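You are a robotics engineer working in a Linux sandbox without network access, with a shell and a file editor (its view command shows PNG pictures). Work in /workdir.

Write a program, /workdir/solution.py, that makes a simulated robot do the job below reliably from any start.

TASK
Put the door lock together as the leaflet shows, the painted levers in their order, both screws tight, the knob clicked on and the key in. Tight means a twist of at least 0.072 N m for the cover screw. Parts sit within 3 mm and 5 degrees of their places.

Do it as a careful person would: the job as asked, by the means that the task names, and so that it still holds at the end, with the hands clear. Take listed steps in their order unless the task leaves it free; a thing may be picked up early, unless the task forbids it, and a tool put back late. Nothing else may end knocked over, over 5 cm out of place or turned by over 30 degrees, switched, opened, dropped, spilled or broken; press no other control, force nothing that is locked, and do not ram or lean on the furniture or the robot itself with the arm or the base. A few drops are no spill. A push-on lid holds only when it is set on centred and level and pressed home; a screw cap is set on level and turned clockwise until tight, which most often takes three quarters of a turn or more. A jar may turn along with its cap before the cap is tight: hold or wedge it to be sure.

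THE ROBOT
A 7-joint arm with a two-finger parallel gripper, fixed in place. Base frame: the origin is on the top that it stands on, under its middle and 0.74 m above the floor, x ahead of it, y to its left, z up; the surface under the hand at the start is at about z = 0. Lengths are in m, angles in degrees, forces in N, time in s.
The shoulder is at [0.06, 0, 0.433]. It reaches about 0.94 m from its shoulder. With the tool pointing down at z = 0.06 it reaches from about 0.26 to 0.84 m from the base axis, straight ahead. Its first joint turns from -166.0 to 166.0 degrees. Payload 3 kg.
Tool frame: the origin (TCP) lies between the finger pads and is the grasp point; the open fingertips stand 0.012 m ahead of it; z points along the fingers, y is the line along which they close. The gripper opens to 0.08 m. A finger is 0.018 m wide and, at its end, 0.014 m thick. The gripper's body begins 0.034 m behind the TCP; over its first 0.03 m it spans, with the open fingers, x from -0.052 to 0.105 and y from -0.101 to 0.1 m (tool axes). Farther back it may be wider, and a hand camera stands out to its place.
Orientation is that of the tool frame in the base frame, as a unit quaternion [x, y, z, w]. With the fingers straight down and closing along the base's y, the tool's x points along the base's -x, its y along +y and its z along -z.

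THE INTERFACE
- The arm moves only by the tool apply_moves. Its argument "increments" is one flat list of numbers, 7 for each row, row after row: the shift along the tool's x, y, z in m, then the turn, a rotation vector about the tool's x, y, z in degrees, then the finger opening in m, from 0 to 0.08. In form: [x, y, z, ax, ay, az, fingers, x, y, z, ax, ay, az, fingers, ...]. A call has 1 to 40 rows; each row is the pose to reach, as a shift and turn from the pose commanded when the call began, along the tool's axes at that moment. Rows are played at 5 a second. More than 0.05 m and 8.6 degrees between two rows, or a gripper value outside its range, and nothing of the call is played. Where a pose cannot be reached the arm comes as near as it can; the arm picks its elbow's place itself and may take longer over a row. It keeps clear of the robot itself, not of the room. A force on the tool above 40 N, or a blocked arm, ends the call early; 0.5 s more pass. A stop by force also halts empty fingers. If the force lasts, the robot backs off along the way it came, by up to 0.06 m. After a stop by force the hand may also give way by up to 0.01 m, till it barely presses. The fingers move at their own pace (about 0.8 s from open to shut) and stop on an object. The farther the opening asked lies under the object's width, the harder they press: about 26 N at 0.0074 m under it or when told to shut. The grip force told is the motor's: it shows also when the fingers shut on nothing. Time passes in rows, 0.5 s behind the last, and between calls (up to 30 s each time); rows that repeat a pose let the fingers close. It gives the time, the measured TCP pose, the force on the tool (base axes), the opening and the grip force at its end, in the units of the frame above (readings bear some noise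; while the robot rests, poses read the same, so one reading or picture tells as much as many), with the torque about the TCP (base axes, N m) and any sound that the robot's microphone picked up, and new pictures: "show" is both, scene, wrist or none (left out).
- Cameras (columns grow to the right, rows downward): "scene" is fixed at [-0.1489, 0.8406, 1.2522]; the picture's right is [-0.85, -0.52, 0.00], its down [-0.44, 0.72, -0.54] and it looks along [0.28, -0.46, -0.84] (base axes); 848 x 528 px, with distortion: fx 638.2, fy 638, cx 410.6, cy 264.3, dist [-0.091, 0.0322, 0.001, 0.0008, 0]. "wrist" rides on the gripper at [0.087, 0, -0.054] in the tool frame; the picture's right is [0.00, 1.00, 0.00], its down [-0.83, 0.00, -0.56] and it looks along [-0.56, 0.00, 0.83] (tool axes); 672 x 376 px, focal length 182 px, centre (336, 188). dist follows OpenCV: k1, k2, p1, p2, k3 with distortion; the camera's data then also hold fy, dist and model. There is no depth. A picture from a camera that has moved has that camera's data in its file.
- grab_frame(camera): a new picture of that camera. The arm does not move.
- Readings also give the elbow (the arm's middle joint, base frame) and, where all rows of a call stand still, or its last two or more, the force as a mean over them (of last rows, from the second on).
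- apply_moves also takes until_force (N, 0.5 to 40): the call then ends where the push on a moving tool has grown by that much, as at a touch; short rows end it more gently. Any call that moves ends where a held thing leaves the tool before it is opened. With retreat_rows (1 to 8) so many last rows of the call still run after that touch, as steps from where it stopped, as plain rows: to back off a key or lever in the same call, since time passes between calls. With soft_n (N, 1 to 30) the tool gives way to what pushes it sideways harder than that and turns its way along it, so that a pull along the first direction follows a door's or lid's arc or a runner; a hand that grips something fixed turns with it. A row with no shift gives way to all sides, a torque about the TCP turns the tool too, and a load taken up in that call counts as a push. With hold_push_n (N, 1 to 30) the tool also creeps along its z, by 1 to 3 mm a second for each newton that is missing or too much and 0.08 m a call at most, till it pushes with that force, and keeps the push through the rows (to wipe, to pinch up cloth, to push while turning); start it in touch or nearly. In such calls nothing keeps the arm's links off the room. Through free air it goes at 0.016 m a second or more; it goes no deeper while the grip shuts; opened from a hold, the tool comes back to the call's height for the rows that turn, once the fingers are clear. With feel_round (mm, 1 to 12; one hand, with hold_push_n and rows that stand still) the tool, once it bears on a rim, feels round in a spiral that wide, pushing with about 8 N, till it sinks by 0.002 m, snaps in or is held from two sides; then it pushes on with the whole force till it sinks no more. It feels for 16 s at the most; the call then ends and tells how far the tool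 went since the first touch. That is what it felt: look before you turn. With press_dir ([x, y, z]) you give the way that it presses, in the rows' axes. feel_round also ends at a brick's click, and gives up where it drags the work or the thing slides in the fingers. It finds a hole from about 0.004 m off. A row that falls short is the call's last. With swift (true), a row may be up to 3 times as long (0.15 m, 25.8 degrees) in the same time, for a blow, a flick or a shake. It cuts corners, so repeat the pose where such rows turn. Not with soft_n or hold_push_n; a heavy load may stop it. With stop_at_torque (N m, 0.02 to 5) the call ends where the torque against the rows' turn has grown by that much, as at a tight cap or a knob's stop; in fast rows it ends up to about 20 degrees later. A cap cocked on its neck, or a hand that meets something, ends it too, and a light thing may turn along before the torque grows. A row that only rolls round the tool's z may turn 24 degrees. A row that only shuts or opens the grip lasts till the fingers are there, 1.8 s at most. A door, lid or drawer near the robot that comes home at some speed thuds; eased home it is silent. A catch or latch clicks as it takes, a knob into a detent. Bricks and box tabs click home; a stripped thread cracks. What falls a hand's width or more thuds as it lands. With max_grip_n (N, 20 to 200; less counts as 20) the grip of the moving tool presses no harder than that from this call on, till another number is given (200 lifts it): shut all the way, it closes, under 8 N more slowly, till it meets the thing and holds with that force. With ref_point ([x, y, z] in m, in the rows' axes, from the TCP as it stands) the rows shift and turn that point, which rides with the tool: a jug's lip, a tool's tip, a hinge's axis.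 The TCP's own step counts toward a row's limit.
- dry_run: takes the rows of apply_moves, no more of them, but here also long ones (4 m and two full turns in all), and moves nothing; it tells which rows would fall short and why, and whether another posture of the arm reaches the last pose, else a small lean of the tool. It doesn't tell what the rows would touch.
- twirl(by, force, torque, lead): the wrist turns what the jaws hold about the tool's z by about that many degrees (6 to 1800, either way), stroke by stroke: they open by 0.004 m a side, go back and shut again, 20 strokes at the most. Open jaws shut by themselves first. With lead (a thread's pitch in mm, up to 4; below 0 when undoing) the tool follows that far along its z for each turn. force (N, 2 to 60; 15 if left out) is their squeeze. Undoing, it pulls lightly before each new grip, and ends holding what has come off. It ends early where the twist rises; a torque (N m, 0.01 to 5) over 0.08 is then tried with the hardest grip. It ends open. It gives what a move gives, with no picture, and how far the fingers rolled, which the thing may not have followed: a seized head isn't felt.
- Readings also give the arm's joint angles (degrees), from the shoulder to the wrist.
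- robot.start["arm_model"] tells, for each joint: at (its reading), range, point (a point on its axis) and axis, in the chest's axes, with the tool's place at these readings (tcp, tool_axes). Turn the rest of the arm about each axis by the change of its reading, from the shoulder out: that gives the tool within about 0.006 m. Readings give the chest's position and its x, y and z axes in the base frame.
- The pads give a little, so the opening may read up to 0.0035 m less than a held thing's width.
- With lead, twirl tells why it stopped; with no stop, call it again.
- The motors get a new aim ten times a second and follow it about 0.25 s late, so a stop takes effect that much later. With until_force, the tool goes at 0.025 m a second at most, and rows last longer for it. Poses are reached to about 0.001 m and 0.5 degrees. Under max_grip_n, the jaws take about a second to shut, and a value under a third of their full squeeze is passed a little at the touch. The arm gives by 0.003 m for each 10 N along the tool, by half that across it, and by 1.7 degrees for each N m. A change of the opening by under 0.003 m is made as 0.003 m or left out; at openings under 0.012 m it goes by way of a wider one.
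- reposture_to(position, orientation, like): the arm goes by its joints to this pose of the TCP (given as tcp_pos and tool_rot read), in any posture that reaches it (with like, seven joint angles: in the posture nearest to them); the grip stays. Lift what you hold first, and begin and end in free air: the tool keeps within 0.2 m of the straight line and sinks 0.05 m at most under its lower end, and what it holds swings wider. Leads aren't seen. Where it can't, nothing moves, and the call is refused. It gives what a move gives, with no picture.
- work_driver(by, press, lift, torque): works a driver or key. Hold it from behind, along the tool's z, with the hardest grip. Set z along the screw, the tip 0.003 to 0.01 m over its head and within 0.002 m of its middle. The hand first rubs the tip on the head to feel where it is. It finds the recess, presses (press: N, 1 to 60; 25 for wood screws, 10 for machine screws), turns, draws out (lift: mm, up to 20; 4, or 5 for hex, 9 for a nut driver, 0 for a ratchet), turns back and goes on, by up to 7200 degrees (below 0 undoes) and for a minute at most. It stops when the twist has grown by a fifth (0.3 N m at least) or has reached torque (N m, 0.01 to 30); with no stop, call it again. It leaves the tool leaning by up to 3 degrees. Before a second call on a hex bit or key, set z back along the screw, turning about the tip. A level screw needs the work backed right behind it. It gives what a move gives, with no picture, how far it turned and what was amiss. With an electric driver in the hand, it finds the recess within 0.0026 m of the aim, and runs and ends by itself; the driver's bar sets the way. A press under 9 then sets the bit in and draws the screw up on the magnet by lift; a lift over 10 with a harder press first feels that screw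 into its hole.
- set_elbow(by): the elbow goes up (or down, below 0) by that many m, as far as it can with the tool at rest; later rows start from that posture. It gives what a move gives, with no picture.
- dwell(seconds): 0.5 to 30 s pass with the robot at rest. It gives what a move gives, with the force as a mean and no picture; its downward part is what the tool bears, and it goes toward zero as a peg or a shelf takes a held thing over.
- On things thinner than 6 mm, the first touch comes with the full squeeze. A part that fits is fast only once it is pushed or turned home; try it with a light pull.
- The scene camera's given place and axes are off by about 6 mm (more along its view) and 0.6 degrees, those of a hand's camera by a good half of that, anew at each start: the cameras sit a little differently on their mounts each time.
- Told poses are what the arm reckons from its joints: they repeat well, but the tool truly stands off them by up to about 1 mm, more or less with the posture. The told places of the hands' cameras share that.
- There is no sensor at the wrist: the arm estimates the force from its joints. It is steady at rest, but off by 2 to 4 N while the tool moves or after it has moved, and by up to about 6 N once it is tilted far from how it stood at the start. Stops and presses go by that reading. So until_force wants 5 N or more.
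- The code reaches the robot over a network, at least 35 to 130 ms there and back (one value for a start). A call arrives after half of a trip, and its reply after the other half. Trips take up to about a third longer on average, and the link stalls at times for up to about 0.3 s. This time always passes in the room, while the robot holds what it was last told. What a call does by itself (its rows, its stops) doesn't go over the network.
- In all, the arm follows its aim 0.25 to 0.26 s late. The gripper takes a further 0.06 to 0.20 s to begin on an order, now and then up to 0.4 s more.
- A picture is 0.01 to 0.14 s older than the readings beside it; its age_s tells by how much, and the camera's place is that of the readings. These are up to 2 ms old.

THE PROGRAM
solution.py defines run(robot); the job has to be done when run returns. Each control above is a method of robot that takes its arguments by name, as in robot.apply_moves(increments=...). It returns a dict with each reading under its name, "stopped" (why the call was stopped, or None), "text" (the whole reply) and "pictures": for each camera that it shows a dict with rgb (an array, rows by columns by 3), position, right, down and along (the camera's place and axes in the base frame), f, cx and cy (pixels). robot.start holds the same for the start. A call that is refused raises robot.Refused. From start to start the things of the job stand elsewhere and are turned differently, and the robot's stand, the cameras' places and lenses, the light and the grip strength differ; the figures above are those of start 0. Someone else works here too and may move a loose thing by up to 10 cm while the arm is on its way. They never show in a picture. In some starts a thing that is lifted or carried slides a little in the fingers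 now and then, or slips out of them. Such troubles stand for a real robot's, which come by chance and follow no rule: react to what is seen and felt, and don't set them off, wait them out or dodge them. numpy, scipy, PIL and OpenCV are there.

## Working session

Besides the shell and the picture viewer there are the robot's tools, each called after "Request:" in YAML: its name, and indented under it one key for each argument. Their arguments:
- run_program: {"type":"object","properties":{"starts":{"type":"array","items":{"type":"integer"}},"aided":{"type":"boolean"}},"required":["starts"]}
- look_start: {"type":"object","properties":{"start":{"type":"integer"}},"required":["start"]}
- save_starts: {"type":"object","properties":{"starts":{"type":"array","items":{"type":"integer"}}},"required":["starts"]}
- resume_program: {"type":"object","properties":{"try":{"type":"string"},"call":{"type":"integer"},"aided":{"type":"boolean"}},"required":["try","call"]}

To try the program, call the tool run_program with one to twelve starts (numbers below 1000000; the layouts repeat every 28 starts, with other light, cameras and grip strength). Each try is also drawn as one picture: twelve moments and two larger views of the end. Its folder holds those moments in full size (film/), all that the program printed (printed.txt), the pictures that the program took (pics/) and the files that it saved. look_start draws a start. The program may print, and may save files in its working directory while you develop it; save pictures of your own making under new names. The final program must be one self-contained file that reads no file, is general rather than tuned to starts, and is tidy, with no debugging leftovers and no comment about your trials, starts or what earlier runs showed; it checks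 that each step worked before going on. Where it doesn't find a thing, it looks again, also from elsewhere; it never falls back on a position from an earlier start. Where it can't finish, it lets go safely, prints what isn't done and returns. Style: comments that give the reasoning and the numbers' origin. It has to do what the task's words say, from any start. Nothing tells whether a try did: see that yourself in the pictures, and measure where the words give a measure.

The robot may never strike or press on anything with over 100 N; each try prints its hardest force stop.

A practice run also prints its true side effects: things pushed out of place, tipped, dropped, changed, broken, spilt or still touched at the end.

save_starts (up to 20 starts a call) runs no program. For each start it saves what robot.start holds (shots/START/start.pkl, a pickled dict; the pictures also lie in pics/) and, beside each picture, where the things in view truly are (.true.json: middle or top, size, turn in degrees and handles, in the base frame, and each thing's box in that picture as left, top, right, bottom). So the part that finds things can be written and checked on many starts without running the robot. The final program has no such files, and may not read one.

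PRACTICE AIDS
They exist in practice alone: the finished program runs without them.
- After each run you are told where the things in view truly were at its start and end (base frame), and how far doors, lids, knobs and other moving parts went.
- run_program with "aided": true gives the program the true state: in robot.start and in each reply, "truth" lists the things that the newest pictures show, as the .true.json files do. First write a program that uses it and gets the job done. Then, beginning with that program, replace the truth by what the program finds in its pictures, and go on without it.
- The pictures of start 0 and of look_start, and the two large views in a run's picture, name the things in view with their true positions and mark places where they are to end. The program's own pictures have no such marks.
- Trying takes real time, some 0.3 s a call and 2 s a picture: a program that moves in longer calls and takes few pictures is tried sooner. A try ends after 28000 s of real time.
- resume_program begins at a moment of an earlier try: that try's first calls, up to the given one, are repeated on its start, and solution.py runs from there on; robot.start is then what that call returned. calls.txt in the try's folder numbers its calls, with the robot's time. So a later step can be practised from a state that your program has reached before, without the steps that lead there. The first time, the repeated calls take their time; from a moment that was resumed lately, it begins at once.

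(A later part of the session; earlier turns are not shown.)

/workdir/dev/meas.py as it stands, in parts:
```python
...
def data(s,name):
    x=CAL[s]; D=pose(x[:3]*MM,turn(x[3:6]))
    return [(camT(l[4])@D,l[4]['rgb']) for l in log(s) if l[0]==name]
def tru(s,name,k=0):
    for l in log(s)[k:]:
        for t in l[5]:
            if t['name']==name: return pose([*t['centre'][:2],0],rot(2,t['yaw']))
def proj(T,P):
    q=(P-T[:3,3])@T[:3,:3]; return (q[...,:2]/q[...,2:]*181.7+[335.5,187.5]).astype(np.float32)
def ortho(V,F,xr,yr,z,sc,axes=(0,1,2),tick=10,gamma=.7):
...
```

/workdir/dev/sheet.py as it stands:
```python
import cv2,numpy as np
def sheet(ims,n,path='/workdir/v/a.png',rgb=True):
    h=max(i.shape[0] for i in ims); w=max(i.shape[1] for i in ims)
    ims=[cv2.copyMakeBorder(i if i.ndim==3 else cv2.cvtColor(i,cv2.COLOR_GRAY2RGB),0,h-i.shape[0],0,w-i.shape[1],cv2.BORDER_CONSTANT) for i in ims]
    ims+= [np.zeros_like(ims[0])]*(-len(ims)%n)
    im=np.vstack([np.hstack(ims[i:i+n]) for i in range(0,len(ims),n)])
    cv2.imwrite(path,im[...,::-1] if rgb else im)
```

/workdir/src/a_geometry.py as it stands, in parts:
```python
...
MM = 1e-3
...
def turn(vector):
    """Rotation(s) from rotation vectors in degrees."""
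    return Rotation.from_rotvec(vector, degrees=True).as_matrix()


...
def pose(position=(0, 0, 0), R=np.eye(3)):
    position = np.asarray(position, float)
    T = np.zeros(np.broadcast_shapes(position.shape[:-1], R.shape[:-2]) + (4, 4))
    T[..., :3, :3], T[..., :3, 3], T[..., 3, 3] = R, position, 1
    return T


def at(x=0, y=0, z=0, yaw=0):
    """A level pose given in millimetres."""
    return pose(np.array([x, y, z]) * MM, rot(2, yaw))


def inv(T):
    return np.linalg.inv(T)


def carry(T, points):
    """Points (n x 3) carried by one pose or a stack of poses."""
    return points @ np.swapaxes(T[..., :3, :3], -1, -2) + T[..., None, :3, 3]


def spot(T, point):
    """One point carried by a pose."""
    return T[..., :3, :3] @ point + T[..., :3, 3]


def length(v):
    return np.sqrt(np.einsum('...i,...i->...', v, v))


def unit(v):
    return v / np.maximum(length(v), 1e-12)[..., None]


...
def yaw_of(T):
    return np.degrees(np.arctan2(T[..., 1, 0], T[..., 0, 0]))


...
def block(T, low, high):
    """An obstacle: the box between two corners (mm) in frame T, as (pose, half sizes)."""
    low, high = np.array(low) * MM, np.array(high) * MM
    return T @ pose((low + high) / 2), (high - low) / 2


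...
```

View /workdir/v/a.png

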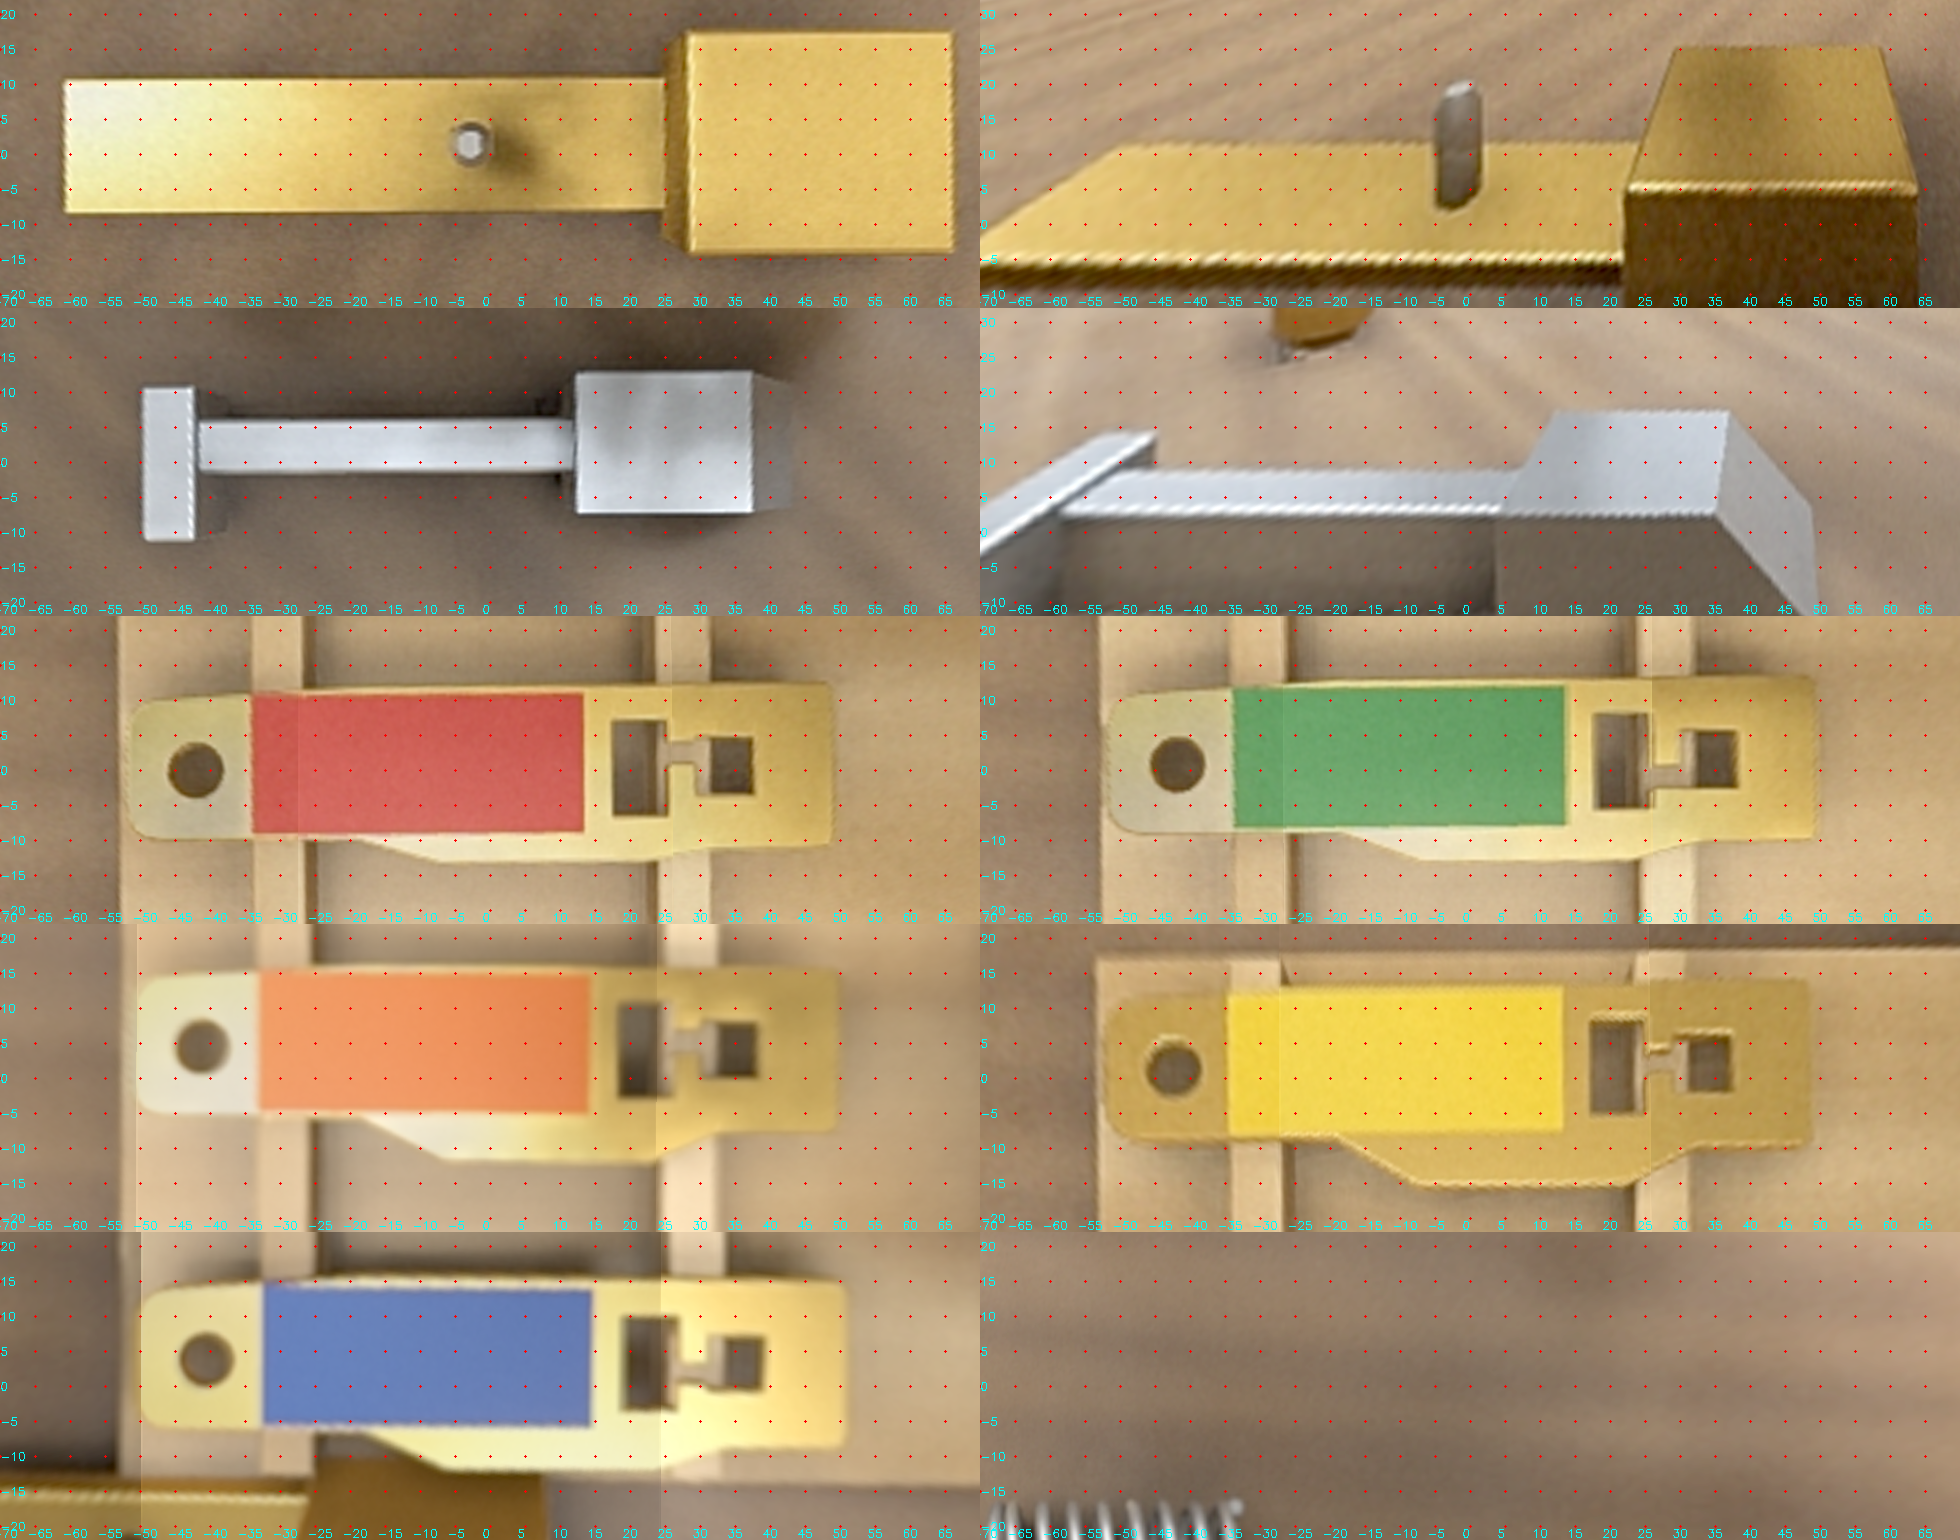

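```bash
cd /workdir/dev; cat >> meas.py <<'EOF'
def look(V,P,half,n=280,gamma=.7):
    T,rgb=V; z=unit(P-T[:3,3]); x=unit(np.cross(z,Z)); y=np.cross(z,x)
    a,b=np.meshgrid(*[np.linspace(-half,half,n)*MM]*2)
    uv=proj(T,P+a[...,None]*x+b[...,None]*y); im=cv2.remap(rgb,uv[...,0],uv[...,1],cv2.INTER_CUBIC)
    return ((im/im.max())**gamma*255).astype(np.uint8)
EOF
python3 -W ignore -c "
from meas import *
o=[]
def row(s,n,F,h,half,ks,gamma=.7):
    V=data(s,n)
    o.append(ortho(V[ks[0]:ks[0]+1],F,(-half,half),(-half,half),h,140/half,tick=5 if half<30 else 20,gamma=gamma))
    for k in ks[1:]: o.append(look(V[k],F[:3,3]+Z*h/2000,half,gamma=gamma))
row(14,'follower',tru(14,'follower'),22,20,[1,3,5,9,10,11,12])
row(16,'snib',tru(16,'snib'),19,20,[0,1,2,3,5,6,7])
row(16,'knob rose',tru(16,'knob rose'),10,25,[0,9,10])
row(14,'knob',tru(14,'oval door knob'),48,35,[0,1,2,3])
row(23,'bolt keep',tru(23,'bolt keep'),24,80,[0,3,6,9,10,11,12],.45)
row(14,'door key',tru(14,'door key'),90,50,[1,2,5,6,7,8,3])
row(23,'screw',at(285,-685),16,12,[0,9,10,11])
row(19,'red-painted lock lever',tru(19,'latch spring'),14,25,[0,2,9])
sheet(o,7)
"
```

```text
(no output)
```

View /workdir/v/a.png

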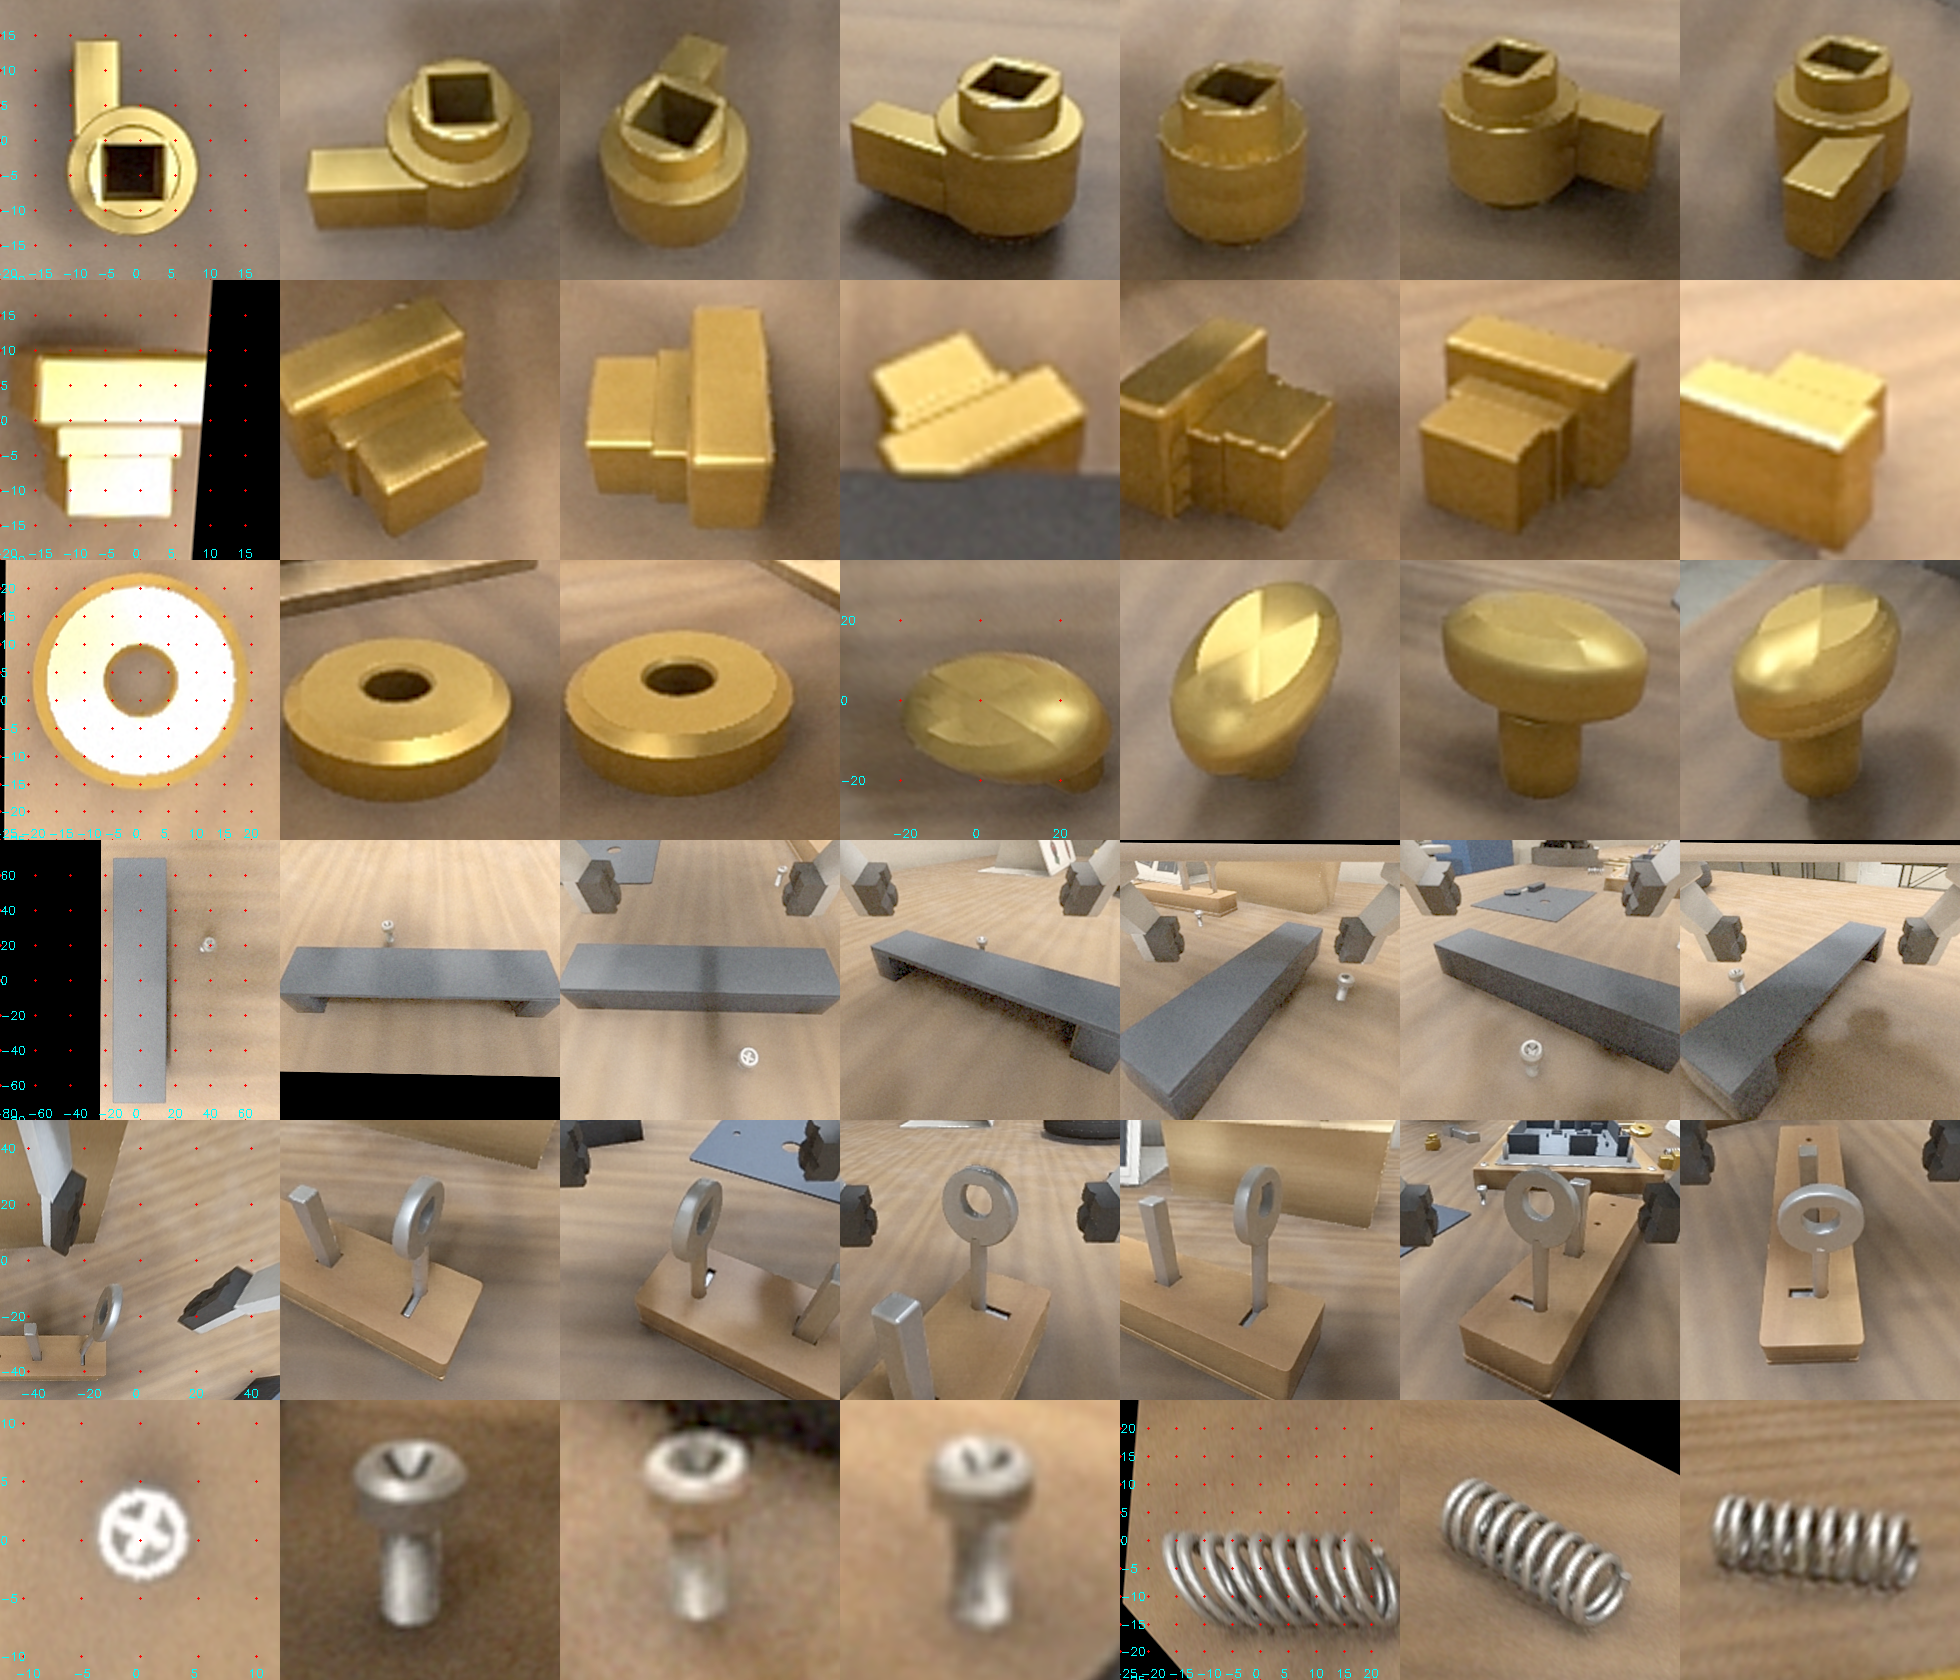

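```bash
cd /workdir; cat > src/c_shapes.py <<'EOF'
# ----------------------------------------------------------------------------
# Shapes. A solid is a list of faces, a face a list of loops (its rim, then its
# holes) that run anticlockwise as seen from outside. Solids are given in mm.
# ----------------------------------------------------------------------------

def circle(radius, x=0, y=0, sides=20):
    a = np.arange(sides) * 2 * np.pi / sides
    return np.c_[x + radius * np.cos(a), y + radius * np.sin(a)]


def rectangle(x0, x1, y0, y1):
    return np.array([[x0, y0], [x1, y0], [x1, y1], [x0, y1]], float)


def level(outline, z):
    return np.c_[outline, np.full(len(outline), float(z))]


def band(lower, upper):
    """The faces between two loops."""
    return [[quad] for quad in np.stack([lower, np.roll(lower, -1, 0), np.roll(upper, -1, 0), upper], 1)]


def prism(outline, z0, z1, holes=()):
    loops = [np.array(outline, float)] + [np.array(hole, float)[::-1] for hole in holes]
    faces = [[level(loop, z1) for loop in loops], [level(loop[::-1], z0) for loop in loops]]
    return faces + [face for loop in loops for face in band(level(loop, z0), level(loop, z1))]


def box(x0, x1, y0, y1, z0, z1):
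    return prism(rectangle(x0, x1, y0, y1), z0, z1)


def loft(loops):
    return [[loops[0][::-1]], [loops[-1]]] + [face for a, b in zip(loops, loops[1:]) for face in band(a, b)]


def lathe(profile, x=0, y=0, sides=20):
    """A round solid from (radius, z) pairs, bottom first."""
    return loft([level(circle(radius, x, y, sides), z) for radius, z in profile])


def mark(outline, z):
    """Something flat on an upper face: paint, or the mouth of a blind hole."""
    return [[level(outline, z)]]


def moved(solid, R=np.eye(3), shift=(0, 0, 0)):
    return [[loop @ R.T + shift for loop in face] for face in solid]


class Shape:
    """Solids prepared for matching with pictures: points along their edges, and what hides them."""

    def __init__(self, solids, spacing=1.5):
        triangles, normals, edges, self.boxes = [], [], {}, []
        for number, solid in enumerate(solids):
            for face in solid:
                normal = unit(np.cross(face[0], np.roll(face[0], -1, 0)).sum(0))
                for loop in face:
                    if len(solid) > 1:
                        triangles += [loop[[0, i, i + 1]] for i in range(1, len(loop) - 1)]
                        normals += [normal] * (len(loop) - 2)
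                    corners = list(map(tuple, loop))
                    for a, b in zip(corners, corners[1:] + corners[:1]):
                        edges.setdefault((number, frozenset((a, b))), [a, b, normal, normal])[3] = normal
            corners = np.concatenate([face[0] for face in solid])
            if len(solid) > 1:
                self.boxes.append((corners.min(0), corners.max(0)))
        self.triangles, self.normals = np.array(triangles) * MM, np.array(normals)
        self.corners = np.unique(self.triangles.reshape(-1, 3), axis=0)
        self.low, self.high = self.corners.min(0), self.corners.max(0)
        self.middle = (self.low + self.high) / 2
        self.radius = length(self.corners - self.middle).max()

        self.edges = np.array(list(edges.values()))
        a, b, left, right = self.edges.transpose(1, 0, 2)
        count = np.maximum(np.round(length(b - a) / spacing), 1).astype(int)
        edge = np.repeat(np.arange(len(a)), count)
        share = np.concatenate([(np.arange(n) + 0.5) / n for n in count])
        points = (a[edge] + share[:, None] * (b - a)[edge]) * MM
        left, right = left[edge], right[edge]
        sharp = ((left * right).sum(1) < np.cos(np.radians(33))) | (left == right).all(1)
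        # Where two solids meet flush, or one lies in the other, no edge shows.
        over_left, over_right, over_both = (self.holds(points + 0.2 * MM * d)
                                            for d in (left - right, right - left, left + right))
        keep = ~(over_left & over_right) & ((over_left | over_right) == over_both) | (left == right).all(1)
        keep = np.where(sharp, keep, ~over_both)
        self.edge, self.share = edge[keep], share[keep]
        self.points, self.left, self.right, self.sharp = points[keep], left[keep], right[keep], sharp[keep]
        self.steps = ((b - a) / count[:, None])[self.edge] * MM

    def crossings(self, eye, points, side=1, short=0.0):
        """How often the sight line to each point enters the solids (side -1: leaves them)."""
        height = ((eye - self.triangles[:, 0]) * self.normals).sum(1)
        facing = side * height > 0
        a, b, c = (self.triangles[facing] - eye).transpose(1, 0, 2)
        rays = points - eye
        signs = [rays @ np.cross(p, q).T < 0 for p, q in ((a, b), (b, c), (c, a))]
        passed = side * (rays @ self.normals[facing].T + height[facing]) < -short
        through = passed & (signs[0] == signs[1]) & (signs[0] == signs[2])
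        # The triangles of a hole run the other way round and cancel those of its face.
        return side * (2 * (through & signs[0]).sum(1) - through.sum(1))

    def holds(self, points):
        far = np.array([0.31, 0.47, 0.83])
        return self.crossings(far, points) > self.crossings(far, points, -1)

    def hides(self, eye, points):
        return self.crossings(eye, points, short=0.15 * MM) > 0

    def visible(self, eye):
        """Indices of the edge points that show from an eye (in the shape's frame)."""
        rays = eye - self.points
        left, right = (rays * self.left).sum(1) > 0, (rays * self.right).sum(1) > 0
        shown = np.flatnonzero(np.where(self.sharp, left | right, left != right))
        return shown[~self.hides(eye, self.points[shown])]

    def blocks(self, T):
        return [block(T, low, high) for low, high in self.boxes]
EOF
cat > src/e_view.py <<'EOF'
# ----------------------------------------------------------------------------
# Pictures of the hand camera
# ----------------------------------------------------------------------------

def camera_pose(picture):
    axes = np.array([picture['right'], picture['down'], picture['along']]).T
    return pose(picture['position'], Rotation.from_matrix(axes).as_matrix())


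def sample(image, pixels):
    """Image values between the pixels, at (rows x columns x 2) places."""
    return cv2.remap(image, pixels.astype(np.float32), None, cv2.INTER_LINEAR, borderMode=cv2.BORDER_REPLICATE)


class View:
    def __init__(self, T, rgb):
        self.T, self.rgb = T, rgb
        self.f, self.centre = 181.7, np.array([335.5, 187.5])
        self.smooth = cv2.GaussianBlur(rgb.astype(np.float32), (0, 0), 0.5)
        self.clear = np.zeros(rgb.shape[:2], bool)
        self.clear[3:322, 3:-3] = True
        self.clear[230:, 130:275] = self.clear[230:, 395:540] = False

    @property
    def eye(self):
        return self.T[:3, 3]

    def project(self, points):
        local = (points - self.eye) @ self.T[:3, :3]
        return local[..., :2] * (self.f / np.maximum(local[..., 2:], 1e-3)) + self.centre

    def shows(self, pixels):
        rows, columns = self.clear.shape
        u, v = np.moveaxis(np.clip(pixels + 0.5, 0, [columns - 1, rows - 1]).astype(int), -1, 0)
        return self.clear[v, u]

    def nearest_edges(self, pixels, normals, reach):
        """For each pixel, the way along its normal to the likeliest edge, and how plain that is (0 to 1)."""
        offsets = np.arange(-reach - 1.5, reach + 1.6, 0.5)
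        line = pixels[:, None] + offsets[:, None] * normals[:, None]
        along = normals[:, None, ::-1] * [1, -1]
        colours = sum(sample(self.smooth, line + k * along) for k in (-1, 0, 1)) / 3
        slope = length(colours[:, 2:] - colours[:, :-2])
        contrast = slope / (length(colours[:, 1:-1]) + 60)
        peak = (slope[:, 1:-1] >= slope[:, :-2]) & (slope[:, 1:-1] > slope[:, 2:])
        plain = peak * np.clip((contrast[:, 1:-1] - 0.012) / 0.05, 0, None)
        best = (np.sqrt(plain) * np.exp(-(offsets[2:-2] / reach) ** 2)).argmax(1)
        n = np.arange(len(pixels))
        before, top, after = slope[n, best], slope[n, best + 1], slope[n, best + 2]
        fine = 0.25 * (after - before) / np.maximum(2 * top - before - after, 1e-3)
        return offsets[best + 2] + np.clip(fine, -0.25, 0.25), np.minimum(plain[n, best], 1)
EOF
cat > dev/modelfit.py <<'EOF'
import re
from meas import *
exec(open('../src/c_shapes.py').read()); exec(open('view0.py').read())
def draw(shape,T,v,sc=3,pad=12):
    i=shape.visible(spot(inv(T),v.eye)); uv=v.project(carry(T,shape.points[i])); uv=uv[v.shows(uv)]
    lo=np.maximum(uv.min(0)-pad,0).astype(int); hi=(uv.max(0)+pad).astype(int)
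    im=v.rgb[lo[1]:hi[1],lo[0]:hi[0]]; sc=sc/max(im.shape[:2]) if sc>20 else sc
    im=cv2.resize(((im/im.max())**.7*255).astype(np.uint8),None,fx=sc,fy=sc,interpolation=cv2.INTER_CUBIC)
    for p in (uv-lo+.5)*sc-.5: cv2.circle(im,tuple((p*16).astype(int)),10,(255,0,255),-1,cv2.LINE_AA,4)
    return im
def modelfit(src,sets,spacing=1.0,reaches=(5,5,4,3,3,2,2,1.5,1.5,1.2),tilt=1e4,zfix=30,cal=0):
    """sets: list of (views, pose)"""
    toks=re.findall(r'~([a-z]\w*=)?(-?[\d.]+)',src); k=iter(range(999)); names={}
    def sub(m):
        i=next(k)
        if m.group(1): names[m.group(1)[:-1]]=i
        return f'p[{i}]'
    code=re.sub(r'~([a-z]\w*=)?(-?[\d.]+)',sub,src); p=np.array([float(t[1]) for t in toks]); p0=p.copy(); n=len(p)
    make=lambda p:eval(code,{**globals(),'p':p,**{a:p[i] for a,i in names.items()}})
    class Q(Shape):
        def holds(s,x): return np.zeros(len(x),bool)
    e0=Q(make(p),99).edges[:,:2]; dE=np.array([(Q(make(p+.01*d),99).edges[:,:2]-e0)/.01 for d in np.eye(n)]).reshape((n,)+e0.shape)
    sets=[[[View(*v) for v in V],T] for V,T in sets]; nv=sum(len(s[0]) for s in sets); off=np.zeros((nv,3)); m=n+6*len(sets)
    for reach in reaches:
        S=Shape(make(p),spacing); N=m+3*nv; H=np.zeros((N,N)); g=np.zeros(N); j=0; R=[]
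        for si,(V,T) in enumerate(sets):
            for v in V:
                i=S.visible(spot(inv(T),v.eye)); i=i[v.shows(v.project(carry(T,S.points[i])))]
                if len(i):
                    P=carry(T,S.points[i]); uv=v.project(P); t=v.project(P+S.steps[i]@T[:3,:3].T)-uv; nr=unit(t)[:,::-1]*[1,-1]
                    r,w=v.nearest_edges(uv,nr,reach); R.append(r[w>.5]); w=w*np.minimum(length(t),3)/2/(1+(r/(reach*.35))**2)**2
                    G=np.stack([((v.project(P+d*1e-5)-uv)*nr).sum(1)*100 for d in np.eye(3)],1)
                    J=np.zeros((len(i),N)); sh=S.share[i][:,None]
                    J[:,:n]=((dE[:,S.edge[i],0]*(1-sh)+dE[:,S.edge[i],1]*sh)*(G@T[:3,:3])).sum(-1).T
                    J[:,n+6*si:n+6*si+6]=np.c_[G,np.cross((P-T[:3,3])*1000,G)*np.pi/180]; J[:,m+3*j:m+3*j+3]=-G
                    H+=J.T@(J*w[:,None]); g+=J.T@(w*r)
                j+=1
            a=n+6*si; H[a+2,a+2]+=zfix; g[a+2]-=zfix*(T[2,3]*1000)*0
            H[a+3,a+3]+=tilt*100; H[a+4,a+4]+=tilt*100
        H[:n,:n]+=np.eye(n)*.3; g[:n]-=.3*(p-p0); H[m:,m:]+=np.eye(3*nv)*8; g[m:]-=8*off.ravel(); H+=np.eye(N)*.01
        x=np.linalg.solve(H,g); p=p+x[:n]; off+=x[m:].reshape(-1,3); j=0
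        for si,s in enumerate(sets):
            d=x[n+6*si:n+6*si+6]; s[1]=pose(s[1][:3,3]+d[:3]*MM,turn(d[3:])@s[1][:3,:3])
            for v in s[0]: v.T=pose(x[m+3*j:m+3*j+3]*MM)@v.T; j+=1
    sd=np.sqrt(np.diag(np.linalg.inv(H)))[:n]*.5; k=iter(range(999))
    def out(mm):
        i=next(k); return (mm.group(1) or '')+'%.1f'%p[i]+('?' if sd[i]>.3 else '')
    print(re.sub(r'~([a-z]\w*=)?(-?[\d.]+)',out,src))
    print('  med',np.median(np.abs(np.concatenate(R))).round(2),'view off sd',off.std(0),[(s[1][:3,3]*1000,yaw_of(s[1]).round(2)) for s in sets])
    return Shape(make(p),spacing),sets
EOF
cp src/e_view.py dev/view0.py
cat > dev/fit1.py <<'EOF'
from modelfit import *
src='''[box(~-100,~126,~-91,~91,0,~b=20),
box(~x0=-80,~x1=80,~y0=-65,~y1=65,b,~f=22),
box(x0,~xi=-77,y0,y1,f,~t=42), box(xi,x1,y0,~yi=-62,f,t), box(xi,~20,~yj=62,y1,f,t), box(~42,x1,yj,y1,f,t),
box(~xj=77,x1,yi,~-31,f,t), box(xj,x1,~1,~30,f,t), box(xj,x1,~54,yj,f,t),
box(x1,~116,~-71,~71,b,~g=22), box(~15,~47,y1,~78,b,~22),
prism(circle(~11.5,~fx=12,~fy=15),f,~25,[circle(~8.5,fx,fy)]),
prism(circle(~5.5,~kx=4,~ky=-44),f,~26,[circle(~3.5,kx,ky)]),
prism(circle(~pr=6.5,~ax=-64,~ay=15),f,~pt=42,[circle(~hr=2.5,ax,ay)]),
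prism(circle(pr,~bx=58,~by=15),f,pt,[circle(hr,bx,by)]),
lathe([(~lr=7.5,f),(lr,~lz=27)],~lx=-49,~ly=-15), lathe([(~qr=3,lz),(qr,~40),(~2,~42)],lx,ly),
box(~dx0=-27,~dx1=-15,~-4,~-1,f,~dz=26), box(dx0,dx1,~-29,~-26,f,dz), box(~-38,~-35,~-23,~-7,f,dz),
box(~sx0=-36,~sx1=-16,~31.5,~34.5,f,~sz=26), box(sx0,sx1,~49.5,~52.5,f,sz), box(~-47.5,~-44,~33,~50,f,~36),
box(~gx0=28,~gx1=40,~34.5,~37.5,f,~gz=26), box(gx0,gx1,~46.5,~49.5,f,gz),
lathe([(~er=3,g),(er,~ez=34),(~es=2,~et=36)],~ex=98,~63), lathe([(er,g),(er,ez),(es,et)],ex,~-63)]'''
F0=at(325,156,0,-90.5)@at(-28,-8,0,-.3)
V=data(14,'case')
import sys
S,sets=modelfit(src,[(data(0,'case'),F0)],1.5)
sheet([draw(S,sets[0][1],sets[0][0][k],950) for k in (1,4,6)]+[ortho(V[:3],at(500,-60,0,-45),(-150,150),(-110,110),22,3,tick=20)],2)
EOF
cd dev; time python3 -W ignore fit1.py
```

```text
[box(-99.0,125.5,-91.3,90.9,0,b=20.3),
box(x0=-77.9,x1=78.5,y0=-64.9,y1=64.3,b,f=23.9),
box(x0,xi=-77.9,y0,y1,f,t=43.2), box(xi,x1,y0,yi=-61.9,f,t), box(xi,20.4,yj=61.1,y1,f,t), box(41.0,x1,yj,y1,f,t),
box(xj=74.8,x1,yi,-30.4,f,t), box(xj,x1,1.6,30.6,f,t), box(xj,x1,52.5,yj,f,t),
box(x1,113.7,-72.0,70.9,b,g=23.1), box(14.7,46.5,y1,77.3,b,23.6),
prism(circle(11.1,fx=12.6,fy=15.6),f,24.3,[circle(7.4,fx,fy)]),
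prism(circle(6.1,kx=3.7,ky=-42.4),f,26.2,[circle(3.4,kx,ky)]),
prism(circle(pr=6.4,ax=-63.4,ay=17.4),f,pt=43.1,[circle(hr=2.6,ax,ay)]),
prism(circle(pr,bx=58.7,by=15.6),f,pt,[circle(hr,bx,by)]),
lathe([(lr=7.9,f),(lr,lz=26.6)],lx=-48.3,ly=-14.4), lathe([(qr=3.2,lz),(qr,39.8?),(2.1,42.4)],lx,ly),
box(dx0=-25.8,dx1=-13.4,-4.0,-0.4,f,dz=24.8), box(dx0,dx1,-28.4,-24.7,f,dz), box(-39.8,-34.6,-22.3,-7.0,f,dz),
box(sx0=-34.4,sx1=-14.4,31.1,34.2,f,sz=24.3), box(sx0,sx1,48.9,52.0,f,sz), box(-48.0,-43.4,33.8,49.1,f,37.2),
box(gx0=26.8,gx1=38.6,34.1,36.9,f,gz=24.3), box(gx0,gx1,46.0,48.7,f,gz),
lathe([(er=2.9,g),(er,ez=35.1),(es=2.8,et=35.2)],ex=99.2,62.2), lathe([(er,g),(er,ez),(es,et)],ex,-63.5)]
  med 0.34 view off sd [0.38 0.3  0.18] [(array([316.7 , 183.47,   0.9 ]), np.float64(-90.21))]
real	0m9.082s
user	0m13.567s
sys	0m1.367s
```

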